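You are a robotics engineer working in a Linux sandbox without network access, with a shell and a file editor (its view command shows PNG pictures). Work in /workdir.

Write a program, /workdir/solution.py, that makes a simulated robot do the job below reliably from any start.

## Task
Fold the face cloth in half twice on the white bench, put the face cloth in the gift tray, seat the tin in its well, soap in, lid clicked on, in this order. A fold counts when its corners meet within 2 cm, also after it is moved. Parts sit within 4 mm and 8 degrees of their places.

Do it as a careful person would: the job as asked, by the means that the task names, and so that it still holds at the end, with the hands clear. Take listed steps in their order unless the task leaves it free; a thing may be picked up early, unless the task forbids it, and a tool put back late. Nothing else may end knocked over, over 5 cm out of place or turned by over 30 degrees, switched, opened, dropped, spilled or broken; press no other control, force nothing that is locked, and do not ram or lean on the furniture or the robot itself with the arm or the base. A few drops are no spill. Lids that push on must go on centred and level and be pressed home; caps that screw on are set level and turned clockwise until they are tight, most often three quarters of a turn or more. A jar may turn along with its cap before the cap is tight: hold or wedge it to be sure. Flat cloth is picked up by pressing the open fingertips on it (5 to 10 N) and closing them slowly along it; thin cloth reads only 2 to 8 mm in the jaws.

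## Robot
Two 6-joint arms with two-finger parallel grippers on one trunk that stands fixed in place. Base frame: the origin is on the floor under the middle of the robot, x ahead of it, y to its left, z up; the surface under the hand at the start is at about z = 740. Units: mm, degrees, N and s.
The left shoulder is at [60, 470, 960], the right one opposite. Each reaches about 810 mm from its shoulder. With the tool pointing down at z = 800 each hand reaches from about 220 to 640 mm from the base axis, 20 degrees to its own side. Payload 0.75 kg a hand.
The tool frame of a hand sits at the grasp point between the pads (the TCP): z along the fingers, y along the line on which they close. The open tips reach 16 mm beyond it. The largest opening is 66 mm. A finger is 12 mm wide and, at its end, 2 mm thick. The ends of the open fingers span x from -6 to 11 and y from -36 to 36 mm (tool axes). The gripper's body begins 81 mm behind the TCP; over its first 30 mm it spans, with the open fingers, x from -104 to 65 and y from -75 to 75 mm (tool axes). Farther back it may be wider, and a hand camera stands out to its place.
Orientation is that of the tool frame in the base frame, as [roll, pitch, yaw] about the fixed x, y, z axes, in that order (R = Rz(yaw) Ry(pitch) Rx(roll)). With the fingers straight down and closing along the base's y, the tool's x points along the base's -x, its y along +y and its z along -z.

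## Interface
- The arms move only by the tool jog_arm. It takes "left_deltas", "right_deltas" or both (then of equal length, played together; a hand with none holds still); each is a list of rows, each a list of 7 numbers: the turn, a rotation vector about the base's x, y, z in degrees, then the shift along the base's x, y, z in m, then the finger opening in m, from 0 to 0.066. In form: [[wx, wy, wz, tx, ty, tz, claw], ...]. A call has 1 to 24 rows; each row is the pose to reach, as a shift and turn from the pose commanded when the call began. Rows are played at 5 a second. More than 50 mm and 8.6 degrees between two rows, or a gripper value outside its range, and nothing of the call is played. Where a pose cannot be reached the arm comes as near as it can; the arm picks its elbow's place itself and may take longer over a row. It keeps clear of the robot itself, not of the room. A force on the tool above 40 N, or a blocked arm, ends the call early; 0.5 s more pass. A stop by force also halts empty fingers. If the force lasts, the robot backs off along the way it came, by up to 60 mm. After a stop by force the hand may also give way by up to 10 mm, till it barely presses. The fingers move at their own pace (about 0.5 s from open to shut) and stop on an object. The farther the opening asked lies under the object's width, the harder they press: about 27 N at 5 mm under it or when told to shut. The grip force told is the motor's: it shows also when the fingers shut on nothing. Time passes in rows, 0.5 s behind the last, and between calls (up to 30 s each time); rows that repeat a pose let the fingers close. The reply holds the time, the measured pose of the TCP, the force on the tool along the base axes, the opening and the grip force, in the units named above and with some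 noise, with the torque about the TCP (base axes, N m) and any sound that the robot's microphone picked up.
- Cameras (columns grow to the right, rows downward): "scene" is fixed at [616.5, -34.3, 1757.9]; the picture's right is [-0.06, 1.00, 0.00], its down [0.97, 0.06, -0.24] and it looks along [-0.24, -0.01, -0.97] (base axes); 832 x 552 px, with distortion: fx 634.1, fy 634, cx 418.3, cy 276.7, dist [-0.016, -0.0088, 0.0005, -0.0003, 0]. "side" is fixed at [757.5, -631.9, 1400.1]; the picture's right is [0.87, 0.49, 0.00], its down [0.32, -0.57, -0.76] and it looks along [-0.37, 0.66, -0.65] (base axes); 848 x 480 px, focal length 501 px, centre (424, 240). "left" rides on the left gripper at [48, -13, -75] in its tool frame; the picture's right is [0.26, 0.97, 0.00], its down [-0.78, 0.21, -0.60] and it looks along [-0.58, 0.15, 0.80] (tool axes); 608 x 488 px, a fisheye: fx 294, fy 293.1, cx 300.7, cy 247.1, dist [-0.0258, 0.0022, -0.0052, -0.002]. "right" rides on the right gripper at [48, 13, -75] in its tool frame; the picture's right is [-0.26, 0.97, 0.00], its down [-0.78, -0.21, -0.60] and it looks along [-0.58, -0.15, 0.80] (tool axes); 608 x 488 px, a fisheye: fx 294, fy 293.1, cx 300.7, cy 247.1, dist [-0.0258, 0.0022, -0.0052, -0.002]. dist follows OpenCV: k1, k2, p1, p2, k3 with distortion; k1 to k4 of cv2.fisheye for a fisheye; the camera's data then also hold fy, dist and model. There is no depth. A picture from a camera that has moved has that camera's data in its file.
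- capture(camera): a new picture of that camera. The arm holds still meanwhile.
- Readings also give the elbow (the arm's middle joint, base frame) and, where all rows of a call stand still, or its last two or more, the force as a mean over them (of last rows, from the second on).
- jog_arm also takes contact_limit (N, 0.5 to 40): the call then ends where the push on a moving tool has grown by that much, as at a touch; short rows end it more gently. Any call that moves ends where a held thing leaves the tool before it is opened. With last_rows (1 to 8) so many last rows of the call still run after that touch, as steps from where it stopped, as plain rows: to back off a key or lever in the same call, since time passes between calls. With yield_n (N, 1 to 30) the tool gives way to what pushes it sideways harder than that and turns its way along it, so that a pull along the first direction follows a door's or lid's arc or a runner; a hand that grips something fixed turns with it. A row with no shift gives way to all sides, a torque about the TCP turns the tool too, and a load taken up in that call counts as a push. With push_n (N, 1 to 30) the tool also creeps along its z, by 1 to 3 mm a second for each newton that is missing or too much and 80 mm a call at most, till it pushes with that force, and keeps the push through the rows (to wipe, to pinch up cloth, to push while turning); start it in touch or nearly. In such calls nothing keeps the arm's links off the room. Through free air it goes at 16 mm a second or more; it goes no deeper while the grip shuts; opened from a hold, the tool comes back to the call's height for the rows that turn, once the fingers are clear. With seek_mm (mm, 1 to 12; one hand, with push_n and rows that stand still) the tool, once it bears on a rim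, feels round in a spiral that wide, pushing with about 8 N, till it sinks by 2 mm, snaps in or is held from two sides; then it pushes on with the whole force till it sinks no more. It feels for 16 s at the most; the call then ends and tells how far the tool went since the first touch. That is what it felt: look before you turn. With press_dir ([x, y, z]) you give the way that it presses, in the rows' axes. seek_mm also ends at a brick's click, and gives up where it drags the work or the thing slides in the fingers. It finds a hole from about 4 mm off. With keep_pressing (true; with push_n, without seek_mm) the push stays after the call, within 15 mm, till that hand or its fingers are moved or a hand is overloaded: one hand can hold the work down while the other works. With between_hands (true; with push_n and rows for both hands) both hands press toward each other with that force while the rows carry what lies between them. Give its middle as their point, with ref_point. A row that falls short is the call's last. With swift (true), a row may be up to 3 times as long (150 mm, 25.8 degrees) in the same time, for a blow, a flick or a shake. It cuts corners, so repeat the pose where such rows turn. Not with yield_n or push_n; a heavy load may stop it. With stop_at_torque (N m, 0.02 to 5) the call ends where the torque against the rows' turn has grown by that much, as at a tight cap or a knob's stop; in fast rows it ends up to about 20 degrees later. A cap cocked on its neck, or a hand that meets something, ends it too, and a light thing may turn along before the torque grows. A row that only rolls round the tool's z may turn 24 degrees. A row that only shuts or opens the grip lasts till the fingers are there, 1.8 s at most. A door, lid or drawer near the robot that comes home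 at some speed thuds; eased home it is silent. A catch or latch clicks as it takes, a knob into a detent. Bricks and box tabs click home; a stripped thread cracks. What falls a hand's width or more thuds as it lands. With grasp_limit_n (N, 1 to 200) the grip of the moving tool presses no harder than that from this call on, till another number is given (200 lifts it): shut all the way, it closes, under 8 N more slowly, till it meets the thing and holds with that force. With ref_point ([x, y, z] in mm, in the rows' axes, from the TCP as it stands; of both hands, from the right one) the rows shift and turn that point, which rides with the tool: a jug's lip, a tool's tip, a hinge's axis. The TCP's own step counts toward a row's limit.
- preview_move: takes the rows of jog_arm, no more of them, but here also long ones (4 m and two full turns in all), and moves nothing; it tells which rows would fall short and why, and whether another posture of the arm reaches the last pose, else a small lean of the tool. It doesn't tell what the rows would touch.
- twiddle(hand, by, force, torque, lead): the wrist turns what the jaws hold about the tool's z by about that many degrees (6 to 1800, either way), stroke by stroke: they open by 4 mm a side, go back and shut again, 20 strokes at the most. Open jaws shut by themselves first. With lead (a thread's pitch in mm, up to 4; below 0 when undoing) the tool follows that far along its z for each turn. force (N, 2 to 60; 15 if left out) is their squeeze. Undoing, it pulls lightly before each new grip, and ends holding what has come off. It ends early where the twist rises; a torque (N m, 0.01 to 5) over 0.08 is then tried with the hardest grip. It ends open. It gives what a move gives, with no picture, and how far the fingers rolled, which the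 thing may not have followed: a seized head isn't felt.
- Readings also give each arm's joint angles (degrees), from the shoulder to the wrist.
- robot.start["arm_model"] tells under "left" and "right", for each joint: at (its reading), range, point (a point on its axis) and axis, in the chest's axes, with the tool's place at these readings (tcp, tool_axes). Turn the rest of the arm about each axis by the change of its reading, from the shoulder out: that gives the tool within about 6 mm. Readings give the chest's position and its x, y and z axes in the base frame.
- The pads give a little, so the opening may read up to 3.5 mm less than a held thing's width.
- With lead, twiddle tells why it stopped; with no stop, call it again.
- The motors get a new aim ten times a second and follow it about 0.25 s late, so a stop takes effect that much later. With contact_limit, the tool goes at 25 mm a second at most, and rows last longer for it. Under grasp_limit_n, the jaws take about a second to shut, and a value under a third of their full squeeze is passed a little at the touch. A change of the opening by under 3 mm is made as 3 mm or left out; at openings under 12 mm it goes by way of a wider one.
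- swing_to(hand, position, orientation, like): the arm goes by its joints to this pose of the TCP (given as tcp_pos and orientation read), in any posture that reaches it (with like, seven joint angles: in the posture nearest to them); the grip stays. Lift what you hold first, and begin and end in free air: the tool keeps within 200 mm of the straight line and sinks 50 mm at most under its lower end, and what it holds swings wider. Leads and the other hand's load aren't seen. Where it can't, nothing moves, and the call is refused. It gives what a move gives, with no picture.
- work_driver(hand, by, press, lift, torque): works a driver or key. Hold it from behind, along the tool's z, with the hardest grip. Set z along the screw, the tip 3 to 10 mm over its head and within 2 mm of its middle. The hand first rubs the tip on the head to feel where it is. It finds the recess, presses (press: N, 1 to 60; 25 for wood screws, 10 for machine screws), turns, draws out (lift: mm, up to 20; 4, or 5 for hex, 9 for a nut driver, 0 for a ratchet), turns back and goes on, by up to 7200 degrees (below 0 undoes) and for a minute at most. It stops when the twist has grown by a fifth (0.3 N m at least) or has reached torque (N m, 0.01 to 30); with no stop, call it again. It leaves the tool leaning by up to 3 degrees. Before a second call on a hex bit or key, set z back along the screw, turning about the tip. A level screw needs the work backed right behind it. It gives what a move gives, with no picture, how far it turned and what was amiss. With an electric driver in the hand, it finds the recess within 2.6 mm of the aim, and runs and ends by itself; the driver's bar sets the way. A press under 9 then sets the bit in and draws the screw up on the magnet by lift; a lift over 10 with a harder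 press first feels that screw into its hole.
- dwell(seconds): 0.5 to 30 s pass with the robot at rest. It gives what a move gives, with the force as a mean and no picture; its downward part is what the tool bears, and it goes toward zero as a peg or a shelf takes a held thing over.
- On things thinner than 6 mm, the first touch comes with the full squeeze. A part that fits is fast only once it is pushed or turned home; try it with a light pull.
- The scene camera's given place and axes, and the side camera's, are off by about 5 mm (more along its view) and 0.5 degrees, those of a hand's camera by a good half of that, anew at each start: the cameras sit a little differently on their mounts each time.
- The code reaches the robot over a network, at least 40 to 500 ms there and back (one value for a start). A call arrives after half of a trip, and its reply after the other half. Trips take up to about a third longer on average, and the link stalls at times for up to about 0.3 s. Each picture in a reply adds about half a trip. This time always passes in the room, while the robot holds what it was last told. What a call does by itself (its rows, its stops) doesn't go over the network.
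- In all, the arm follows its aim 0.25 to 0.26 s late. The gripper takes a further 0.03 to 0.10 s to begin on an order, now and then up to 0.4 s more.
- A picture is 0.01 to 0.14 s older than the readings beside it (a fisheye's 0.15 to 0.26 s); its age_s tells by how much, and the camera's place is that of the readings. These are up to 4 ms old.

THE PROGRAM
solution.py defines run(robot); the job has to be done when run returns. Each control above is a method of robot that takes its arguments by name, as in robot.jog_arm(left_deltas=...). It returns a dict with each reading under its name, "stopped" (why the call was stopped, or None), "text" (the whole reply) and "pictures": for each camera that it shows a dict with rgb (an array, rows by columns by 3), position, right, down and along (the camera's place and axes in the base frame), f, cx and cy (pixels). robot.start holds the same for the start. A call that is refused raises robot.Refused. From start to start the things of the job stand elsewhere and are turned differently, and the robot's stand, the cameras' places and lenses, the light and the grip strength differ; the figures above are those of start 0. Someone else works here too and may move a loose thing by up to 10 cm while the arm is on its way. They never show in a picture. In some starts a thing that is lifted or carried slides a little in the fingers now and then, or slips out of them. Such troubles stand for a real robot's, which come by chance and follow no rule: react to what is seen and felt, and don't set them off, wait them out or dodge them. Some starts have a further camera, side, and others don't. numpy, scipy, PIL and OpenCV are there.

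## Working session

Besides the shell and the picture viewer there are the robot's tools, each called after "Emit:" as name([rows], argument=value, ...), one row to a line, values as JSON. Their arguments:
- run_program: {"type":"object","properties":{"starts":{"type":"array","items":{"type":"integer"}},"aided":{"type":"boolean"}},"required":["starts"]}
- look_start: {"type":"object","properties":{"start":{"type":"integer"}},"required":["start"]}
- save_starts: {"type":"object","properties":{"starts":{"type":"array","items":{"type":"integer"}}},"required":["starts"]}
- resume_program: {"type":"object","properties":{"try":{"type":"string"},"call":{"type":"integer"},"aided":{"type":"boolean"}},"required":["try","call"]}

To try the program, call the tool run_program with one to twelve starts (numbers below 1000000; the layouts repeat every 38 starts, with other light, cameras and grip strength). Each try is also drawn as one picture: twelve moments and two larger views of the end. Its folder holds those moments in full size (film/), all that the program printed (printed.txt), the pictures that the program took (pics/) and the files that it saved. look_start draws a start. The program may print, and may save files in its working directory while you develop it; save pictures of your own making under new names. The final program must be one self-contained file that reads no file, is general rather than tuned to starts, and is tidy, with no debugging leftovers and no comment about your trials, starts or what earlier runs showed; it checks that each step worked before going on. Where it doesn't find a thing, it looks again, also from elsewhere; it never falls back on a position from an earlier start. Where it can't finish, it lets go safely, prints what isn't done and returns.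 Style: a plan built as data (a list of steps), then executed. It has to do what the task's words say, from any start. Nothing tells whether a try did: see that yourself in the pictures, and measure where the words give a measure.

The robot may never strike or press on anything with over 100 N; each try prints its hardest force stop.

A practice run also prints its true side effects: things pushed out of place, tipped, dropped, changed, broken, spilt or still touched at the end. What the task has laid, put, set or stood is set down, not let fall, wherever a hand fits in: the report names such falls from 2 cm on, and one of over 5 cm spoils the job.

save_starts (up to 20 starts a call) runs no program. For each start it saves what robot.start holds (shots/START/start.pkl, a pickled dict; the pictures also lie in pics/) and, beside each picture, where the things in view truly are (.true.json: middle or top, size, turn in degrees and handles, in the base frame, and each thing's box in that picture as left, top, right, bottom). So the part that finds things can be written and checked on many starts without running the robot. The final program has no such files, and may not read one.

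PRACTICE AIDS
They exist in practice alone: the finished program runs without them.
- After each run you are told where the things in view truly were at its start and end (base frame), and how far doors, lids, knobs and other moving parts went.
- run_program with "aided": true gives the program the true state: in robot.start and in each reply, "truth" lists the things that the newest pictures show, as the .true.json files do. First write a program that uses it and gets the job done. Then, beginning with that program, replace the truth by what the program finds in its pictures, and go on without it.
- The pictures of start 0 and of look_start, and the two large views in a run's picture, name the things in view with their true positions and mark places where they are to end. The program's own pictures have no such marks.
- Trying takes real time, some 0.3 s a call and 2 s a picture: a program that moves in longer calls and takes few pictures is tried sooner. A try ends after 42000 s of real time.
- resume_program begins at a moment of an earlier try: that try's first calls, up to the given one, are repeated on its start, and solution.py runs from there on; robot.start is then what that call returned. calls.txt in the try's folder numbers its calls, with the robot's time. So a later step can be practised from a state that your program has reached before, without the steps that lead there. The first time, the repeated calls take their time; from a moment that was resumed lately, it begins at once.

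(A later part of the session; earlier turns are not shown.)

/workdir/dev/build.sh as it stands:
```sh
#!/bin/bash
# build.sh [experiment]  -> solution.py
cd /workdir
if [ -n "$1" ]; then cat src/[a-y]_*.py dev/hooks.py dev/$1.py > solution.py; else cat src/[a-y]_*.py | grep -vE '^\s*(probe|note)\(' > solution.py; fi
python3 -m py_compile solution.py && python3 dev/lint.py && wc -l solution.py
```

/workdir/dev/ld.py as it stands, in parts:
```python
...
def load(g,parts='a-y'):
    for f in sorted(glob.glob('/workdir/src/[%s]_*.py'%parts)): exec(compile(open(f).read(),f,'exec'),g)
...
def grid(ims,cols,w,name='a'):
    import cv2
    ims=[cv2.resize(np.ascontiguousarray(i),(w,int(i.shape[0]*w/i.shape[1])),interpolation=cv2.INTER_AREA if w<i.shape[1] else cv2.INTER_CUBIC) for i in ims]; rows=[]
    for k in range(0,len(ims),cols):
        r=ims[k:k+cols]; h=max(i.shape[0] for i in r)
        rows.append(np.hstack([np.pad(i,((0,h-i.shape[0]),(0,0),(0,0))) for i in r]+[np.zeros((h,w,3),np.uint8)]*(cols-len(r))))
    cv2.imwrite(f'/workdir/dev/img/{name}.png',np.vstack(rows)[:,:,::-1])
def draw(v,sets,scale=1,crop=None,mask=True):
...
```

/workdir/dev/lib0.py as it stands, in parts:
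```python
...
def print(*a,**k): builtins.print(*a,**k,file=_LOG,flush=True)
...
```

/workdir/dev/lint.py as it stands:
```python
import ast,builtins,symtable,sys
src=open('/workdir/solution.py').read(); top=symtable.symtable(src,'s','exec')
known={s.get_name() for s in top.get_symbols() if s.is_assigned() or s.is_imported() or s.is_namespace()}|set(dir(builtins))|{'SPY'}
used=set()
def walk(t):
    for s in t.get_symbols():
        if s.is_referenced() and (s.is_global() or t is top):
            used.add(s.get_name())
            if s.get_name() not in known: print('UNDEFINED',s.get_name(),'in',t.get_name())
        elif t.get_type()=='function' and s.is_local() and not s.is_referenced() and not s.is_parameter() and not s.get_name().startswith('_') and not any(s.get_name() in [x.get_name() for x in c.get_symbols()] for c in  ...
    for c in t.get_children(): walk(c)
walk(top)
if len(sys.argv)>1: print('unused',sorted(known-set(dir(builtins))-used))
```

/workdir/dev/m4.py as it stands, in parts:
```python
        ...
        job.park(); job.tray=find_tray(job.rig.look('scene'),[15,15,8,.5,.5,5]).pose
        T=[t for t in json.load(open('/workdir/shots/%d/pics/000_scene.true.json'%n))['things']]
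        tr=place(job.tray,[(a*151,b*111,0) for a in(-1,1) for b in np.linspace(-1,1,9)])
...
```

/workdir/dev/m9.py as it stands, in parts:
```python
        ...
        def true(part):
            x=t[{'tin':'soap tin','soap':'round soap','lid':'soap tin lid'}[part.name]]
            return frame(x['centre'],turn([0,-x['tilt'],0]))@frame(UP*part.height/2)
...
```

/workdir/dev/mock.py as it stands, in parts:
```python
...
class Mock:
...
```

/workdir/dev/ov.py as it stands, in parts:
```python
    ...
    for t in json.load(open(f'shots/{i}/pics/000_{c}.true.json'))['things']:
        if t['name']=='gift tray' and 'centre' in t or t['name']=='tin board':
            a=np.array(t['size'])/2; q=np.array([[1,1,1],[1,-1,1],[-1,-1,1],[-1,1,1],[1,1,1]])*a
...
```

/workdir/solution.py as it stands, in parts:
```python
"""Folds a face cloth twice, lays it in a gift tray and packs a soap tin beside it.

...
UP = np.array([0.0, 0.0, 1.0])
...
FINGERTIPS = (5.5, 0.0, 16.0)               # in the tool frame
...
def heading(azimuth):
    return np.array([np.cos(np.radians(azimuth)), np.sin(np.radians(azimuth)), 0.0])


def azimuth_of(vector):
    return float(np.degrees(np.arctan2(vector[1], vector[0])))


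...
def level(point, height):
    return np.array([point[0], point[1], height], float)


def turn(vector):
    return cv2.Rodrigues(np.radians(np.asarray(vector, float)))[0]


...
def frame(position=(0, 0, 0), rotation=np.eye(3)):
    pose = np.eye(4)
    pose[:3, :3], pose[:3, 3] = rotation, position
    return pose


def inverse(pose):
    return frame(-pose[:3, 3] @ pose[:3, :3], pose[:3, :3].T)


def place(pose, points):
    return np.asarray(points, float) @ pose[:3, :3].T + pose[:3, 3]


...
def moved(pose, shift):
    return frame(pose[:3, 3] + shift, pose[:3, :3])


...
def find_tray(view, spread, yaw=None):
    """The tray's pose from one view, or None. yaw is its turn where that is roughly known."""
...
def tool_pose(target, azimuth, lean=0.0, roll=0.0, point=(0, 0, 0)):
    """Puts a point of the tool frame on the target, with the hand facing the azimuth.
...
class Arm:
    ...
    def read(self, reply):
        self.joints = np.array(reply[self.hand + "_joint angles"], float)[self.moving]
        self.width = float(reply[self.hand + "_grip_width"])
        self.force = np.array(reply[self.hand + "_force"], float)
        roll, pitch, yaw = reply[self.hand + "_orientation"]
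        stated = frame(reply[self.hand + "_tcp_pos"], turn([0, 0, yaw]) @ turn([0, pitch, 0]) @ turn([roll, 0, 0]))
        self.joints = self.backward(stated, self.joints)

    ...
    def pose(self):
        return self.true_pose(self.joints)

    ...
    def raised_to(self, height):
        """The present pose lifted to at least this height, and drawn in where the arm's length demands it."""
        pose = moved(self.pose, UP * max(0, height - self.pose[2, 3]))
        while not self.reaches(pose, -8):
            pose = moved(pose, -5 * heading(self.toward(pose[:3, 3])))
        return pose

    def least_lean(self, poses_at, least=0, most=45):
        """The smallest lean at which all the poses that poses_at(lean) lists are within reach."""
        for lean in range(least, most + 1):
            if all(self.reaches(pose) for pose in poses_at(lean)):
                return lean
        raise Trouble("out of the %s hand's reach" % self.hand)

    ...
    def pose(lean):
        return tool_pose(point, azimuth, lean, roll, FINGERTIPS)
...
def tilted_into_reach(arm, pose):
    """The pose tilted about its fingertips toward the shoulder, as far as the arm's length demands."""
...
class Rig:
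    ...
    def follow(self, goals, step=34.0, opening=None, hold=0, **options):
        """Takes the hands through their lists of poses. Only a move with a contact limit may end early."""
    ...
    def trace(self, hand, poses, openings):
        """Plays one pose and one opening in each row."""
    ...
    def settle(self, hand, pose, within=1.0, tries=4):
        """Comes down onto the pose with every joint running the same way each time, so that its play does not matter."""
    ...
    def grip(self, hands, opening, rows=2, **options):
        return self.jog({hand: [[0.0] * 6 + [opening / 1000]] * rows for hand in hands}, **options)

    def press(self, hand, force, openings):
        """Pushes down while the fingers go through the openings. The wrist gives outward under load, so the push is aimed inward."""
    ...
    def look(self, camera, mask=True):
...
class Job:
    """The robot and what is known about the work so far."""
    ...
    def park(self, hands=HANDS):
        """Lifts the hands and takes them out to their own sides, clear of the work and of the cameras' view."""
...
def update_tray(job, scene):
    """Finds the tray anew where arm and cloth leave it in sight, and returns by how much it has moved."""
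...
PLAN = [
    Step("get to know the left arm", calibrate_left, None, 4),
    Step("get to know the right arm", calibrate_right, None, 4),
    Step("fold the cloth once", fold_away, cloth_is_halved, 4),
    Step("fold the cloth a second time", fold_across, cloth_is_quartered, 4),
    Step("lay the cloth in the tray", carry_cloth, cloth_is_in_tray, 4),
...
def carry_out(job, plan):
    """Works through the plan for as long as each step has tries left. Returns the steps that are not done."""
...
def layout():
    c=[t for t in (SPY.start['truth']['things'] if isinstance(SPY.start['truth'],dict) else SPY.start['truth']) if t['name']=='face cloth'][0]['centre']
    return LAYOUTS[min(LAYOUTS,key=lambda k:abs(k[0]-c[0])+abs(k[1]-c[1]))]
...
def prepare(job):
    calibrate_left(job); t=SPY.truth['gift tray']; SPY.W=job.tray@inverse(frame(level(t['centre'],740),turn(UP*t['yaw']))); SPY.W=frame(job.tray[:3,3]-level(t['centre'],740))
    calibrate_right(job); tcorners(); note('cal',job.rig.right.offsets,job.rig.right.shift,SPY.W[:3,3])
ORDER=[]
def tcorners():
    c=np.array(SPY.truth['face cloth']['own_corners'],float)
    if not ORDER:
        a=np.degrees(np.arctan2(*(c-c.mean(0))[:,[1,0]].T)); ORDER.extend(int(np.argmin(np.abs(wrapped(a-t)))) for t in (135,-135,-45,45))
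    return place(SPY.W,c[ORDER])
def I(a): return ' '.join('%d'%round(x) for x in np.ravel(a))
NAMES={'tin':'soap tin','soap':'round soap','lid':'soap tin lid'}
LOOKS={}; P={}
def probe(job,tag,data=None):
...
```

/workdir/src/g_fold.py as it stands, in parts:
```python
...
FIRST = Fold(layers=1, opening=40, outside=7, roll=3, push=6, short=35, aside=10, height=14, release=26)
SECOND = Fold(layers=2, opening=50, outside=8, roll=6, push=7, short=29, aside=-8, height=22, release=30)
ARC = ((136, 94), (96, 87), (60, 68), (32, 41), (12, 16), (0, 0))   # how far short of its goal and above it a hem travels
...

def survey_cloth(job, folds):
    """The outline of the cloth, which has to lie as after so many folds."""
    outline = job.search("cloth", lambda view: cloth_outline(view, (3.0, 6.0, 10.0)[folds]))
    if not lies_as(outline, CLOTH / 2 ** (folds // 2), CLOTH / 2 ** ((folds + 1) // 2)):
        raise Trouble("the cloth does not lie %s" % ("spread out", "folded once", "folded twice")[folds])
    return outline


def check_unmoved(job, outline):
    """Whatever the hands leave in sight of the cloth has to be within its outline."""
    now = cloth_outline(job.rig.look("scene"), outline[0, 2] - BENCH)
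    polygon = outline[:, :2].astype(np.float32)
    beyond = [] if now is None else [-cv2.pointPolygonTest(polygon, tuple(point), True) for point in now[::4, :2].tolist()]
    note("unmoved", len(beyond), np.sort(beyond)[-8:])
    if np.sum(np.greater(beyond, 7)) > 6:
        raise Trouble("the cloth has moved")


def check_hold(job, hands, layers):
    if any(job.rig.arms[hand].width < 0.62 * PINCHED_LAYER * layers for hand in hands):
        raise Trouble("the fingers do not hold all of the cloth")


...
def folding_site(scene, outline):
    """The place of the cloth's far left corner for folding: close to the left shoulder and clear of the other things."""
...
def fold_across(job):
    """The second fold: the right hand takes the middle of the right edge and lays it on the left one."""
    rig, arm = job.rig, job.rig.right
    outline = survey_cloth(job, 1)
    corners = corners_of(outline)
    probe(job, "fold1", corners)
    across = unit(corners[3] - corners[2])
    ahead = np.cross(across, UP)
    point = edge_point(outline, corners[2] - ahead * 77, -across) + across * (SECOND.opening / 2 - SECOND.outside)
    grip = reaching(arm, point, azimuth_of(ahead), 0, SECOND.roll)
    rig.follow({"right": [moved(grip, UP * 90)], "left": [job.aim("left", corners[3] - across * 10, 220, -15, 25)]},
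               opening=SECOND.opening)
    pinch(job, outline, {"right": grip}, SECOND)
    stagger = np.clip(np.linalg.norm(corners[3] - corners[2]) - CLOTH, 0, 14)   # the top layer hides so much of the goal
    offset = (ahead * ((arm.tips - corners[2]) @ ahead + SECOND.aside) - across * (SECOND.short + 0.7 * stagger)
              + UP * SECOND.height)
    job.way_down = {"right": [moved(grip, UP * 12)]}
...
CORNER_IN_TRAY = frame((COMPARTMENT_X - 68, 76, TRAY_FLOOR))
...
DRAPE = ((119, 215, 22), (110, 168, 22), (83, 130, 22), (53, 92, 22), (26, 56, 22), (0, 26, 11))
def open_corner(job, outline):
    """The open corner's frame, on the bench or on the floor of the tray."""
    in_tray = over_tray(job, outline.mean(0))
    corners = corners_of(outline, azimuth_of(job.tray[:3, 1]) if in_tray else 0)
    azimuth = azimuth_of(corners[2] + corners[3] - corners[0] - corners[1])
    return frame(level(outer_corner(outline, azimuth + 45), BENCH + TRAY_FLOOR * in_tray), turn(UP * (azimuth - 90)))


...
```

```bash
cd /workdir && sed -i 's/short=29, aside=-8/short=35, aside=-6/; s/corners\[2\] - ahead \* 77/corners[2] - ahead * 73/' src/g_fold.py
cat > dev/x24.py <<'E'
LOOKS.update(push3=['left'],raise3=['left'],under3=['left'],pinch3=['left'],lift3=['left'],down3=['left'],open3=['left'],carried=['left'])
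PATHS=[[(10,0,55),(19,14,47),(25,26,38),(40,28,38)],
       [(20,0,53),(28,12,45),(34,24,38),(42,28,38)],
       [(25,0,48),(30,6,45),(35,14,41),(42,26,38)]]
def blade(corner,x,z,e,opening,lean,y=-22):
    return corner@tool_pose((x,y,z),90,lean,e-90,np.add(FINGERTIPS,(0,opening/2,0)))
def lever_drape(arm,corner,x,lean,w=12):
    inward=corner[:3,:3]@heading(-45)
    return [tilted_into_reach(arm,moved(blade(corner,x,7+h,34 if back else 42,w,lean),inward*back)) for back,h,_ in DRAPE]
def lever_carry(job,to_tray):
    rig,arm=job.rig,job.rig.left
    outline=survey_cloth(job,2); update_tray(job,job.scene); corner=open_corner(job,outline)
    probe(job,'fold2',corner)
    b=float(np.clip(place(inverse(corner),tcorners()[3])[0],0,18)); P['b']=b
    path=[(x+b,z,e) for x,z,e in PATHS[P['v']]]; e0=path[0][2]
    goal=job.tray@CORNER_IN_TRAY if to_tray else corner
    lean=arm.least_lean(lambda lean:[blade(k,x,40,e0,66,lean) for k in(corner,job.tray@CORNER_IN_TRAY) for x in(-10,45)]); P['lean']=lean
    start=blade(corner,-9,0,e0,66,lean)
    rig.follow({'left':[tilted_into_reach(arm,moved(start,UP*110)),moved(start,UP*50)]},step=40,opening=66,grasp_limit_n=200)
    rig.settle('left',moved(start,UP*18),within=2,tries=2)
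    rig.follow({'left':[moved(start,UP*2)]},step=5,hold=1)
    for _ in range(4):
        height=arm.pose[2,3]; rig.press('left',3,[66]*3)
        if height-arm.pose[2,3]<1.5: break
    probe(job,'touch3'); dz=float(np.clip(arm.pose[2,3]-start[2,3],-5,5)); P['dz']=dz
    poses=[moved(blade(corner,x,z,e,66,lean),UP*dz) for x,z,e in path]
    rig.follow({'left':poses[:1]},step=3,hold=1); probe(job,'push3')
    rig.follow({'left':poses[1:3]},step=4,hold=1); probe(job,'raise3')
    rig.follow({'left':poses[3:]},step=4,hold=1); probe(job,'under3')
    x,z,e=path[-1]; ws=[66,60,52,44,36,28,20,12,12,12]
    rig.trace('left',[moved(blade(corner,x,z,e,w,lean),UP*dz) for w in ws],[66,66,60,52,44,36,28,20,12,0])
    rig.grip(['left'],0,2); probe(job,'pinch3')
    xf=b+28; way=lever_drape(arm,corner,xf,lean)
    rig.follow({'left':way[-2:-3:-1]},step=15,hold=1); probe(job,'lift3',corner)
    if arm.width<7.5:
        print('weak%.0f'%arm.width,end=' '); goal=corner; path=way[-1:]
    else:
        rig.follow({'left':way[-3::-1]},step=18,hold=3); probe(job,'hang3',corner)
        path=lever_drape(arm,goal,xf,lean)
        if to_tray:
            for _ in range(4):
                goal=job.tray@CORNER_IN_TRAY; path=lever_drape(arm,goal,xf,lean)
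                rig.follow({'left':[arm.raised_to(path[0][2,3]),path[0]]},step=22,hold=2)
                if update_tray(job,rig.look('scene'))<8: break
        path=path[1:]
    rig.follow({'left':path},step=15,hold=2); probe(job,'down3',goal)
    ws=[14,20,28,36,44,44]
    rig.trace('left',[blade(goal,xf,33,42,w,lean) for w in ws],[12,14,20,28,36,44]); probe(job,'open3',goal)
    rig.follow({'left':[blade(goal,xf-15,24,45,44,lean),blade(goal,-16,22,50,44,lean),blade(goal,-22,45,55,44,lean),tilted_into_reach(arm,blade(goal,-22,120,55,44,lean))]},step=10)
    probe(job,'carried',goal)
def experiment(job):
    prepare(job)
    left=carry_out(job,PLAN[2:4])
    if left: return print('FAILED',left[0].name)
    for cyc in range(3):
        P['v']=(layout()+cyc)%3; lever_carry(job,cyc==2)
E
dev/build.sh x24 && cat > dev/m12.py <<'E'
import sys,json,traceback; sys.path.insert(0,'/workdir/dev'); from mock import *
import os; os.chdir('/tmp')
G={}; exec(open('/workdir/solution.py').read(),G); globals().update({k:v for k,v in G.items() if k[0]!='_'})
G['probe']=G['note']=lambda *a,**k:None; G['check_hold']=G['check_unmoved']=lambda *a:None
def rect(c,w,h,az=0):
    P=[c+heading(az)*a*w/2+heading(az+90)*b*h/2 for a,b in((-1,1),(-1,-1),(1,-1),(1,1),(-1,1))]
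    return np.vstack([np.linspace(p,q,int(np.linalg.norm(q-p)),endpoint=False) for p,q in zip(P,P[1:])])
for n in map(int,sys.argv[1:]) if sys.argv[1:] else range(38):
    m=Mock(G,n); job=Job(m)
    try:
        job.park(); job.scene=job.rig.look('scene'); job.tray=find_tray(job.scene,[15,15,8,.5,.5,5]).pose; job.tray=frame(level(job.tray[:3,3],740),turn(UP*azimuth_of(job.tray[:3,0])))
        T=json.load(open('/workdir/shots/%d/pics/000_scene.true.json'%n))['things']
        pts=np.vstack([np.array(t['centre'])-[0,28,0] for t in T if 'centre' in t and t['name'] in('soap tin','soap tin lid','round soap')]+[np.array(t['centre'])-[0,135,0] for t in T if 'centre' in t and t['name']=='tin board']+[place(job.tray,(151,-111,0))])
        G['clutter']=lambda v:np.repeat(pts,5,0)
        C=np.array([t for t in T if t['name']=='face cloth'][0]['own_corners'],float); o0=rect(C.mean(0),303,303,(azimuth_of(C[1]-C[0])+45)%90-45)
        s=frame(folding_site(job.scene,o0)); far,ll=s[:2,3]
        o2=rect(place(s,(-66,-88,3)),152,152)
        G['cloth_outline']=lambda v,h=3:o2; G['survey_cloth']=lambda job,n:(job.park(),o2)[1]; G['tcorners']=lambda:np.array([place(s,(10,-18,0))]*4); G['print']=lambda *a,**k:None
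        for v in (0,2):
            G['P']['v']=v; G['lever_carry'](job,v==2)
        print('%d:%d,%d l%d'%(n,far,ll,G['P']['lean']),m.worst[:1] or '',end=' ')
    except Exception: print('\n',n,[l.strip()[17:60] for l in traceback.format_exc().split("\n") if "line" in l][1:4],traceback.format_exc().split('\n')[-2])
E
cat dev/mock.py; time python3 dev/m12.py
```

```text
1831 solution.py
"""Kinematic stand-in: follows commands exactly; pictures are those of the start."""
import pickle, numpy as np, copy
class Refused(Exception): pass
class Mock:
    Refused=Refused
    def __init__(s,G,n):
        s.G=G; s.start=pickle.load(open('/workdir/shots/%d/start.pkl'%n,'rb')); s.arms={h:G['Arm'](h,s.start) for h in G['HANDS']}
        s.state=dict(s.start); s.time=0; s.worst=[]; s.calls=0
    def jog_arm(s,**k):
        G=s.G; s.calls+=1
        for h,a in s.arms.items():
            rows=k.get(h+'_deltas')
            if rows is None: continue
            assert 1<=len(rows)<=24
            p0=a.forward(a.joints)[0]; last=p0
            for r in rows:
                p=G['nudged'](p0,np.r_[np.array(r[3:6])*1000,r[:3]]); g=G['step_between'](last,p); last=p
                if np.linalg.norm(g[:3])>50 or np.linalg.norm(g[3:])>8.6 or not 0<=r[6]<=0.066: raise Refused('row too long')
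                a.joints=a.backward(p,a.joints); e=np.linalg.norm(G['step_between'](a.forward(a.joints)[0],p))
                out=np.maximum(a.limits[:,0]-a.joints,a.joints-a.limits[:,1])
                if e>1 or out.max()>-2 or abs(a.joints[4])<14: s.worst.append((s.calls,h,round(e),int(out.argmax()),round(out.max()),round(a.joints[4]),p[:3,3].round().tolist()))
            p=a.forward(a.joints)[0]; R=p[:3,:3]; q=np.zeros(7); q[a.moving]=a.joints
            s.state.update({h+'_joint angles':q,h+'_tcp_pos':p[:3,3],h+'_grip_width':max(rows[-1][6]*1000,5),h+'_force':[0,0,10.],
              h+'_orientation':np.degrees([np.arctan2(R[2,1],R[2,2]),-np.arcsin(R[2,0]),np.arctan2(R[1,0],R[0,0])])})
            n=len(rows)
        s.time+=n/5+.5; return {**s.state,'time':s.time,'stopped':None,'pictures':{},'text':''}
    def capture(s,camera):
        G=s.G; pic=dict(s.start['pictures'][camera])
        if camera in s.arms:
            a=s.arms[camera]; p=a.forward(a.joints)[0]@a.stated_mount; pic.update(position=p[:3,3],right=p[:3,0],down=p[:3,1],along=p[:3,2])
        return {'pictures':{camera:pic},'stopped':None}
0:425,22 l0  1:425,-42 l0  2:425,50 l0  3:425,22 l12  4:426,50 l0  5:474,50 l10  6:430,6 l3  7:436,-18 l7  8:436,14 l0  9:425,50 l0  10:432,6 l1  11:426,10 l0  12:425,50 l3  13:425,50 l0  14:474,86 l3  15:425,50 l0  16:426,22 l10  17:425,-38 l0  18:488,50 l11  19:426,-2 l0  20:425,34 l0  21:425,50 l13  22:434,50 l1  23:430,14 l0  24:428,30 l0  25:425,6 l0  26:425,50 l0  27:425,10 l0  28:436,50 l4  29:428,-6 l3  30:425,50 l0  31:425,50 l0  32:436,50 l6  33:425,50 l0  34:425,10 l0  35:478,34 l7  36:434,14 l0  37:440,-58 l11 [(8, 'left', 0, 1, -17, 14, [433.0, -105.0, 812.0])] 
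real	0m30.829s
user	0m29.782s
sys	0m1.138s
```

Emit:
run_program(starts=[176,177,178,179,180,181,182,183,184,185,186,187], aided=true)

```text
start 176: the program ran to its end; ended at 231 s after 134 calls; force stops 0; side effects: none; picture: runs/043_start176/film.png
truly, at the start (base frame, mm): face cloth middle [525.0, -134.0, 743.0], its own corners [[320.0, -49.0, 743.0], [437.0, -328.0, 743.0], [719.0, -215.0, 743.0], [602.0, 63.0, 743.0]], 100% lying open; white bench top [680.0, 240.0, 740.0], turned -90.0 degrees; gift tray top [542.0, 279.0, 745.0], turned -87.0 degrees; gift tray middle [544.0, 242.0, 754.0], turned -87.0 degrees; soap tin middle [318.0, 389.0, 759.0], turned -126.0 degrees; round soap middle [366.0, 255.0, 758.0], turned 90.0 degrees; soap tin lid middle [352.0, 175.0, 752.0], turned 71.0 degrees; tin board middle [366.0, 255.0, 743.0], turned -90.0 degrees
truly, at the end (base frame, mm): face cloth middle [358.0, -48.0, 752.0], its own corners [[423.0, 33.0, 745.0], [423.0, 28.0, 753.0], [426.0, 6.0, 774.0], [427.0, 23.0, 743.0]], 28% lying open; white bench top [680.0, 240.0, 740.0], turned -90.0 degrees; gift tray top [542.0, 279.0, 745.0], turned -87.0 degrees; gift tray middle [544.0, 242.0, 754.0], turned -87.0 degrees; soap tin middle [318.0, 389.0, 759.0], turned -126.0 degrees; round soap middle [366.0, 255.0, 758.0], turned 90.0 degrees; soap tin lid middle [352.0, 175.0, 752.0], turned 71.0 degrees; tin board middle [366.0, 255.0, 743.0], turned -90.0 degrees
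f14 weak6 c17 f17 weak4 c22 f22 weak7 c27

start 177: the program ran to its end; ended at 232 s after 135 calls; force stops 0; side effects: none; picture: runs/043_start177/film.png
truly, at the start (base frame, mm): face cloth middle [550.0, -177.0, 743.0], its own corners [[342.0, -100.0, 743.0], [470.0, -374.0, 743.0], [747.0, -251.0, 743.0], [620.0, 22.0, 743.0]], 100% lying open; white bench top [680.0, 190.0, 740.0], turned -90.0 degrees; gift tray top [563.0, 239.0, 745.0], turned -92.0 degrees; gift tray middle [561.0, 201.0, 754.0], turned -92.0 degrees; soap tin middle [333.0, 354.0, 758.0], turned 178.0 degrees; round soap middle [366.0, 205.0, 758.0], turned 90.0 degrees; soap tin lid middle [318.0, 123.0, 752.0], turned 29.0 degrees; tin board middle [366.0, 205.0, 743.0], turned -90.0 degrees
truly, at the end (base frame, mm): face cloth middle [572.0, 232.0, 761.0], its own corners [[629.0, 305.0, 750.0], [629.0, 306.0, 764.0], [642.0, 293.0, 773.0], [633.0, 292.0, 748.0]], 27% lying open; white bench top [680.0, 190.0, 740.0], turned -90.0 degrees; gift tray top [563.0, 239.0, 745.0], turned -92.0 degrees; gift tray middle [561.0, 201.0, 754.0], turned -92.0 degrees; soap tin middle [333.0, 354.0, 758.0], turned 178.0 degrees; round soap middle [366.0, 205.0, 758.0], turned 90.0 degrees; soap tin lid middle [318.0, 123.0, 752.0], turned 29.0 degrees; folded yellow t-shirt middle [504.0, 556.0, 775.0], turned -89.0 degrees; folded yellow t-shirt middle [521.0, 561.0, 755.0], turned -91.0 degrees; shirt board middle [510.0, 560.0, 743.0], turned -90.0 degrees; tin board middle [366.0, 205.0, 743.0], turned -90.0 degrees
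f21 c17 f17 c18 f18 c18

start 178: the program ran to its end; ended at 227 s after 132 calls; force stops 0; side effects: none; picture: runs/043_start178/film.png
truly, at the start (base frame, mm): face cloth middle [521.0, -64.0, 743.0], its own corners [[360.0, 88.0, 743.0], [369.0, -214.0, 743.0], [673.0, -210.0, 743.0], [663.0, 92.0, 743.0]], 100% lying open; white bench top [680.0, 290.0, 740.0], turned -90.0 degrees; gift tray top [568.0, 325.0, 745.0], turned -91.0 degrees; gift tray middle [567.0, 288.0, 754.0], turned -91.0 degrees; soap tin middle [337.0, 445.0, 760.0], turned -170.0 degrees; round soap middle [355.0, 335.0, 758.0], turned 90.0 degrees; soap tin lid middle [335.0, 206.0, 752.0], turned -51.0 degrees; tin board middle [355.0, 335.0, 743.0], turned -90.0 degrees; folded yellow t-shirt middle [504.0, 656.0, 775.0], turned -89.0 degrees; folded yellow t-shirt middle [521.0, 661.0, 755.0], turned -91.0 degrees; shirt board middle [510.0, 660.0, 743.0], turned -90.0 degrees
truly, at the end (base frame, mm): face cloth middle [362.0, -41.0, 752.0], its own corners [[427.0, 41.0, 744.0], [424.0, 35.0, 752.0], [427.0, 22.0, 763.0], [438.0, 25.0, 743.0]], 28% lying open; white bench top [680.0, 290.0, 740.0], turned -90.0 degrees; gift tray top [568.0, 325.0, 745.0], turned -91.0 degrees; gift tray middle [567.0, 288.0, 754.0], turned -91.0 degrees; soap tin middle [337.0, 445.0, 760.0], turned -170.0 degrees; round soap middle [355.0, 335.0, 758.0], turned 90.0 degrees; soap tin lid middle [335.0, 206.0, 752.0], turned -51.0 degrees; tin board middle [355.0, 335.0, 743.0], turned -90.0 degrees
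f18 weak4 c17 f17 weak4 c19 f19 weak3 c19

start 179: the program ran to its end; ended at 238 s after 142 calls; force stops 0; side effects: none; picture: runs/043_start179/film.png
truly, at the start (base frame, mm): face cloth middle [471.0, -132.0, 743.0], its own corners [[305.0, 15.0, 743.0], [324.0, -286.0, 743.0], [628.0, -273.0, 743.0], [608.0, 28.0, 743.0]], 100% lying open; white bench top [680.0, 190.0, 740.0], turned -90.0 degrees; gift tray top [538.0, 258.0, 745.0], turned -89.0 degrees; gift tray middle [538.0, 221.0, 754.0], turned -89.0 degrees; soap tin middle [314.0, 293.0, 758.0], turned 49.0 degrees; round soap middle [366.0, 205.0, 758.0], turned 90.0 degrees; soap tin lid middle [346.0, 118.0, 752.0], turned 8.0 degrees; tin board middle [366.0, 205.0, 743.0], turned -90.0 degrees; folded yellow t-shirt middle [503.0, 556.0, 775.0], turned -89.0 degrees; folded yellow t-shirt middle [520.0, 561.0, 755.0], turned -91.0 degrees; shirt board middle [510.0, 560.0, 743.0], turned -90.0 degrees
truly, at the end (base frame, mm): face cloth middle [556.0, 249.0, 760.0], its own corners [[602.0, 335.0, 748.0], [607.0, 330.0, 755.0], [611.0, 328.0, 766.0], [616.0, 313.0, 748.0]], 27% lying open; white bench top [680.0, 190.0, 740.0], turned -90.0 degrees; gift tray top [538.0, 258.0, 745.0], turned -89.0 degrees; gift tray middle [538.0, 221.0, 754.0], turned -89.0 degrees; soap tin middle [314.0, 293.0, 758.0], turned 49.0 degrees; round soap middle [366.0, 205.0, 758.0], turned 90.0 degrees; soap tin lid middle [346.0, 118.0, 752.0], turned 8.0 degrees; folded yellow t-shirt middle [503.0, 556.0, 775.0], turned -89.0 degrees; folded yellow t-shirt middle [520.0, 561.0, 755.0], turned -91.0 degrees; shirt board middle [510.0, 560.0, 743.0], turned -90.0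 degrees; tin board middle [366.0, 205.0, 743.0], turned -90.0 degrees
f14 c18 f18 c26 f26 c26

start 180: the program ran to its end; ended at 207 s after 138 calls; force stops 0; side effects: none; picture: runs/043_start180/film.png
truly, at the start (base frame, mm): face cloth middle [498.0, -128.0, 743.0], its own corners [[294.0, -43.0, 743.0], [409.0, -322.0, 743.0], [692.0, -212.0, 743.0], [577.0, 67.0, 743.0]], 100% lying open; white bench top [680.0, 240.0, 740.0], turned -90.0 degrees; gift tray top [566.0, 284.0, 745.0], turned -97.0 degrees; gift tray middle [561.0, 247.0, 754.0], turned -97.0 degrees; soap tin middle [313.0, 328.0, 758.0], turned 12.0 degrees; round soap middle [366.0, 255.0, 758.0], turned 90.0 degrees; soap tin lid middle [366.0, 165.0, 752.0], turned 90.0 degrees; tin board middle [366.0, 255.0, 743.0], turned -90.0 degrees
truly, at the end (base frame, mm): face cloth middle [352.0, -46.0, 754.0], its own corners [[419.0, 39.0, 747.0], [415.0, 37.0, 753.0], [332.0, -75.0, 764.0], [424.0, 31.0, 743.0]], 27% lying open; white bench top [680.0, 240.0, 740.0], turned -90.0 degrees; gift tray top [566.0, 284.0, 745.0], turned -97.0 degrees; gift tray middle [561.0, 247.0, 754.0], turned -97.0 degrees; soap tin middle [313.0, 328.0, 758.0], turned 12.0 degrees; round soap middle [366.0, 255.0, 758.0], turned 90.0 degrees; soap tin lid middle [366.0, 165.0, 752.0], turned 90.0 degrees; tin board middle [366.0, 255.0, 743.0], turned -90.0 degrees
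f12 weak2 c16 f16 weak7 c16 f16 weak7 c143

start 181: the program ran to its end; ended at 268 s after 139 calls; force stops 0; side effects: none; picture: runs/043_start181/film.png
truly, at the start (base frame, mm): face cloth middle [501.0, -223.0, 743.0], its own corners [[307.0, -116.0, 743.0], [391.0, -406.0, 743.0], [685.0, -326.0, 743.0], [600.0, -37.0, 743.0]], 100% lying open; white bench top [680.0, 190.0, 740.0], turned -90.0 degrees; gift tray top [571.0, 241.0, 745.0], turned -98.0 degrees; gift tray middle [566.0, 204.0, 754.0], turned -98.0 degrees; soap tin middle [301.0, 266.0, 758.0], turned -138.0 degrees; round soap middle [350.0, 175.0, 758.0], turned 86.0 degrees; soap tin lid middle [344.0, 85.0, 752.0], turned 86.0 degrees; tin board middle [350.0, 175.0, 743.0], turned -94.0 degrees
truly, at the end (base frame, mm): face cloth middle [573.0, 227.0, 763.0], its own corners [[644.0, 277.0, 748.0], [634.0, 289.0, 748.0], [648.0, 284.0, 768.0], [638.0, 271.0, 748.0]], 25% lying open; white bench top [680.0, 190.0, 740.0], turned -90.0 degrees; gift tray top [571.0, 241.0, 745.0], turned -98.0 degrees; gift tray middle [566.0, 204.0, 754.0], turned -98.0 degrees; soap tin middle [301.0, 266.0, 758.0], turned -138.0 degrees; round soap middle [350.0, 175.0, 758.0], turned 86.0 degrees; soap tin lid middle [344.0, 85.0, 752.0], turned 86.0 degrees; folded yellow t-shirt middle [504.0, 556.0, 775.0], turned -89.0 degrees; folded yellow t-shirt middle [521.0, 561.0, 755.0], turned -91.0 degrees; shirt board middle [510.0, 560.0, 743.0], turned -90.0 degrees; tin board middle [350.0, 175.0, 743.0], turned -94.0 degrees
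f18 c24 f24 c23 f23 c18

start 182: the program ran to its end; ended at 220 s after 132 calls; force stops 0; side effects: none; picture: runs/043_start182/film.png
truly, at the start (base frame, mm): face cloth middle [464.0, -2.0, 743.0], its own corners [[292.0, 138.0, 743.0], [324.0, -163.0, 743.0], [626.0, -136.0, 743.0], [594.0, 164.0, 743.0]], 100% lying open; white bench top [630.0, 340.0, 740.0], turned -90.0 degrees; gift tray top [490.0, 397.0, 745.0], turned -89.0 degrees; gift tray middle [491.0, 359.0, 754.0], turned -89.0 degrees; soap tin middle [282.0, 424.0, 760.0], turned 153.0 degrees; round soap middle [316.0, 355.0, 758.0], turned 90.0 degrees; soap tin lid middle [275.0, 254.0, 752.0], turned -152.0 degrees; tin board middle [316.0, 355.0, 743.0], turned -90.0 degrees
truly, at the end (base frame, mm): face cloth middle [352.0, -46.0, 752.0], its own corners [[419.0, 37.0, 746.0], [409.0, 40.0, 751.0], [415.0, 22.0, 763.0], [419.0, 25.0, 743.0]], 28% lying open; white bench top [630.0, 340.0, 740.0], turned -90.0 degrees; gift tray top [490.0, 397.0, 745.0], turned -89.0 degrees; gift tray middle [491.0, 359.0, 754.0], turned -89.0 degrees; soap tin middle [282.0, 424.0, 760.0], turned 153.0 degrees; round soap middle [316.0, 355.0, 758.0], turned 90.0 degrees; soap tin lid middle [275.0, 254.0, 752.0], turned -152.0 degrees; tin board middle [316.0, 355.0, 743.0], turned -90.0 degrees
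f16 weak5 c18 f18 weak2 c18 f18 weak2 c18

start 183: the program ran to its end; ended at 263 s after 133 calls; force stops 0; side effects: none; picture: runs/043_start183/film.png
truly, at the start (base frame, mm): face cloth middle [434.0, -138.0, 743.0], its own corners [[293.0, 33.0, 743.0], [265.0, -268.0, 743.0], [566.0, -302.0, 743.0], [594.0, -1.0, 743.0]], 100% lying open; white bench top [630.0, 240.0, 740.0], turned -90.0 degrees; gift tray top [518.0, 281.0, 745.0], turned -93.0 degrees; gift tray middle [516.0, 243.0, 754.0], turned -93.0 degrees; soap tin middle [284.0, 339.0, 760.0], turned 95.0 degrees; round soap middle [307.0, 265.0, 758.0], turned 86.0 degrees; soap tin lid middle [301.0, 175.0, 752.0], turned 86.0 degrees; tin board middle [307.0, 265.0, 743.0], turned -94.0 degrees; folded yellow t-shirt middle [453.0, 606.0, 775.0], turned -89.0 degrees; folded yellow t-shirt middle [470.0, 611.0, 755.0], turned -91.0 degrees; shirt board middle [460.0, 610.0, 743.0], turned -90.0 degrees
truly, at the end (base frame, mm): face cloth middle [355.0, -53.0, 753.0], its own corners [[422.0, 27.0, 748.0], [419.0, 26.0, 754.0], [426.0, 12.0, 766.0], [427.0, 14.0, 743.0]], 27% lying open; white bench top [630.0, 240.0, 740.0], turned -90.0 degrees; gift tray top [518.0, 281.0, 745.0], turned -93.0 degrees; gift tray middle [516.0, 243.0, 754.0], turned -93.0 degrees; soap tin middle [284.0, 339.0, 760.0], turned 95.0 degrees; round soap middle [307.0, 265.0, 758.0], turned 86.0 degrees; soap tin lid middle [301.0, 175.0, 752.0], turned 86.0 degrees; tin board middle [307.0, 265.0, 743.0], turned -94.0 degrees
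f18 weak3 c16 f16 weak3 c16 f16 weak4 c15

start 184: the program ran to its end; ended at 250 s after 134 calls; force stops 0; side effects: none; picture: runs/043_start184/film.png
truly, at the start (base frame, mm): face cloth middle [486.0, -108.0, 743.0], its own corners [[303.0, 16.0, 743.0], [360.0, -280.0, 743.0], [660.0, -228.0, 743.0], [601.0, 69.0, 743.0]], 100% lying open; white bench top [680.0, 290.0, 740.0], turned -90.0 degrees; gift tray top [587.0, 353.0, 745.0], turned -91.0 degrees; gift tray middle [587.0, 315.0, 754.0], turned -91.0 degrees; soap tin middle [312.0, 419.0, 758.0], turned -103.0 degrees; round soap middle [366.0, 305.0, 758.0], turned 90.0 degrees; soap tin lid middle [344.0, 152.0, 750.0], turned 107.0 degrees; tin board middle [366.0, 305.0, 743.0], turned -90.0 degrees; folded yellow t-shirt middle [504.0, 656.0, 775.0], turned -89.0 degrees; folded yellow t-shirt middle [521.0, 661.0, 755.0], turned -91.0 degrees; shirt board middle [510.0, 660.0, 743.0], turned -90.0 degrees
truly, at the end (base frame, mm): face cloth middle [360.0, -43.0, 753.0], its own corners [[426.0, 38.0, 745.0], [425.0, 33.0, 752.0], [431.0, 19.0, 767.0], [432.0, 24.0, 743.0]], 27% lying open; white bench top [680.0, 290.0, 740.0], turned -90.0 degrees; gift tray top [587.0, 353.0, 745.0], turned -91.0 degrees; gift tray middle [587.0, 315.0, 754.0], turned -91.0 degrees; soap tin middle [312.0, 419.0, 758.0], turned -103.0 degrees; round soap middle [366.0, 305.0, 758.0], turned 90.0 degrees; soap tin lid middle [344.0, 152.0, 750.0], turned 107.0 degrees; tin board middle [366.0, 305.0, 743.0], turned -90.0 degrees
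f13 weak4 c13 f13 weak5 c17 f17 weak4 c19

start 185: the program ran to its end; ended at 257 s after 151 calls; force stops 0; side effects: none; picture: runs/043_start185/film.png
truly, at the start (base frame, mm): face cloth middle [501.0, -93.0, 743.0], its own corners [[333.0, 51.0, 743.0], [356.0, -250.0, 743.0], [660.0, -232.0, 743.0], [635.0, 69.0, 743.0]], 100% lying open; white bench top [680.0, 290.0, 740.0], turned -90.0 degrees; gift tray top [561.0, 332.0, 745.0], turned -86.0 degrees; gift tray middle [564.0, 294.0, 754.0], turned -86.0 degrees; soap tin middle [341.0, 411.0, 760.0], turned -123.0 degrees; round soap middle [348.0, 309.0, 758.0], turned 87.0 degrees; soap tin lid middle [343.0, 219.0, 752.0], turned 87.0 degrees; tin board middle [348.0, 309.0, 743.0], turned -93.0 degrees; folded yellow t-shirt middle [504.0, 656.0, 775.0], turned -89.0 degrees; folded yellow t-shirt middle [521.0, 661.0, 755.0], turned -91.0 degrees; shirt board middle [510.0, 660.0, 743.0], turned -90.0 degrees
truly, at the end (base frame, mm): face cloth middle [564.0, 316.0, 764.0], its own corners [[617.0, 392.0, 748.0], [608.0, 392.0, 759.0], [612.0, 396.0, 776.0], [625.0, 377.0, 756.0]], 23% lying open; white bench top [680.0, 290.0, 740.0], turned -90.0 degrees; gift tray top [561.0, 332.0, 745.0], turned -86.0 degrees; gift tray middle [564.0, 294.0, 754.0], turned -86.0 degrees; soap tin middle [341.0, 411.0, 760.0], turned -123.0 degrees; round soap middle [348.0, 309.0, 758.0], turned 87.0 degrees; soap tin lid middle [343.0, 219.0, 752.0], turned 87.0 degrees; folded yellow t-shirt middle [504.0, 656.0, 775.0], turned -89.0 degrees; folded yellow t-shirt middle [521.0, 661.0, 755.0], turned -91.0 degrees; shirt board middle [510.0, 660.0, 743.0], turned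 -90.0 degrees; tin board middle [348.0, 309.0, 743.0], turned -93.0 degrees
f8 c25 f25 c22 f22 c23

start 186: the program ran to its end; ended at 228 s after 133 calls; force stops 0; side effects: none; picture: runs/043_start186/film.png
truly, at the start (base frame, mm): face cloth middle [495.0, -196.0, 743.0], its own corners [[304.0, -83.0, 743.0], [381.0, -375.0, 743.0], [676.0, -304.0, 743.0], [599.0, -12.0, 743.0]], 100% lying open; white bench top [680.0, 190.0, 740.0], turned -90.0 degrees; gift tray top [560.0, 247.0, 745.0], turned -95.0 degrees; gift tray middle [557.0, 209.0, 754.0], turned -95.0 degrees; soap tin middle [348.0, 319.0, 760.0], turned -130.0 degrees; round soap middle [366.0, 205.0, 758.0], turned 90.0 degrees; soap tin lid middle [335.0, 85.0, 751.0], turned 18.0 degrees; tin board middle [366.0, 205.0, 743.0], turned -90.0 degrees
truly, at the end (base frame, mm): face cloth middle [567.0, 247.0, 763.0], its own corners [[634.0, 314.0, 749.0], [631.0, 312.0, 761.0], [644.0, 298.0, 766.0], [623.0, 318.0, 748.0]], 24% lying open; white bench top [680.0, 190.0, 740.0], turned -90.0 degrees; gift tray top [560.0, 247.0, 745.0], turned -95.0 degrees; gift tray middle [557.0, 209.0, 754.0], turned -95.0 degrees; soap tin middle [348.0, 319.0, 760.0], turned -130.0 degrees; round soap middle [366.0, 205.0, 758.0], turned 90.0 degrees; soap tin lid middle [335.0, 85.0, 751.0], turned 18.0 degrees; folded yellow t-shirt middle [503.0, 556.0, 775.0], turned -89.0 degrees; folded yellow t-shirt middle [520.0, 561.0, 755.0], turned -91.0 degrees; shirt board middle [510.0, 560.0, 743.0], turned -90.0 degrees; tin board middle [366.0, 205.0, 743.0], turned -90.0 degrees
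f11 c16 f16 c25 f25 c29

start 187: the program ran to its end; ended at 225 s after 136 calls; force stops 0; side effects: none; picture: runs/043_start187/film.png
truly, at the start (base frame, mm): face cloth middle [539.0, -171.0, 743.0], its own corners [[342.0, -70.0, 743.0], [435.0, -357.0, 743.0], [726.0, -268.0, 743.0], [632.0, 19.0, 743.0]], 100% lying open; white bench top [730.0, 240.0, 740.0], turned -90.0 degrees; gift tray top [606.0, 284.0, 745.0], turned -92.0 degrees; gift tray middle [605.0, 247.0, 754.0], turned -92.0 degrees; soap tin middle [355.0, 372.0, 757.0], turned -97.0 degrees; round soap middle [416.0, 255.0, 758.0], turned 90.0 degrees; soap tin lid middle [380.0, 107.0, 750.0], turned -104.0 degrees; tin board middle [416.0, 255.0, 743.0], turned -90.0 degrees; folded yellow t-shirt middle [553.0, 606.0, 775.0], turned -89.0 degrees
truly, at the end (base frame, mm): face cloth middle [383.0, -75.0, 752.0], its own corners [[458.0, -1.0, 745.0], [453.0, -3.0, 752.0], [462.0, -18.0, 758.0], [462.0, -12.0, 743.0]], 28% lying open; white bench top [730.0, 240.0, 740.0], turned -90.0 degrees; gift tray top [606.0, 284.0, 745.0], turned -92.0 degrees; gift tray middle [605.0, 247.0, 754.0], turned -92.0 degrees; soap tin middle [355.0, 372.0, 757.0], turned -97.0 degrees; round soap middle [416.0, 255.0, 758.0], turned 90.0 degrees; soap tin lid middle [380.0, 107.0, 750.0], turned -104.0 degrees; tin board middle [416.0, 255.0, 743.0], turned -90.0 degrees
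f10 weak6 c14 f14 weak4 c21 f21 weak6 c17
```

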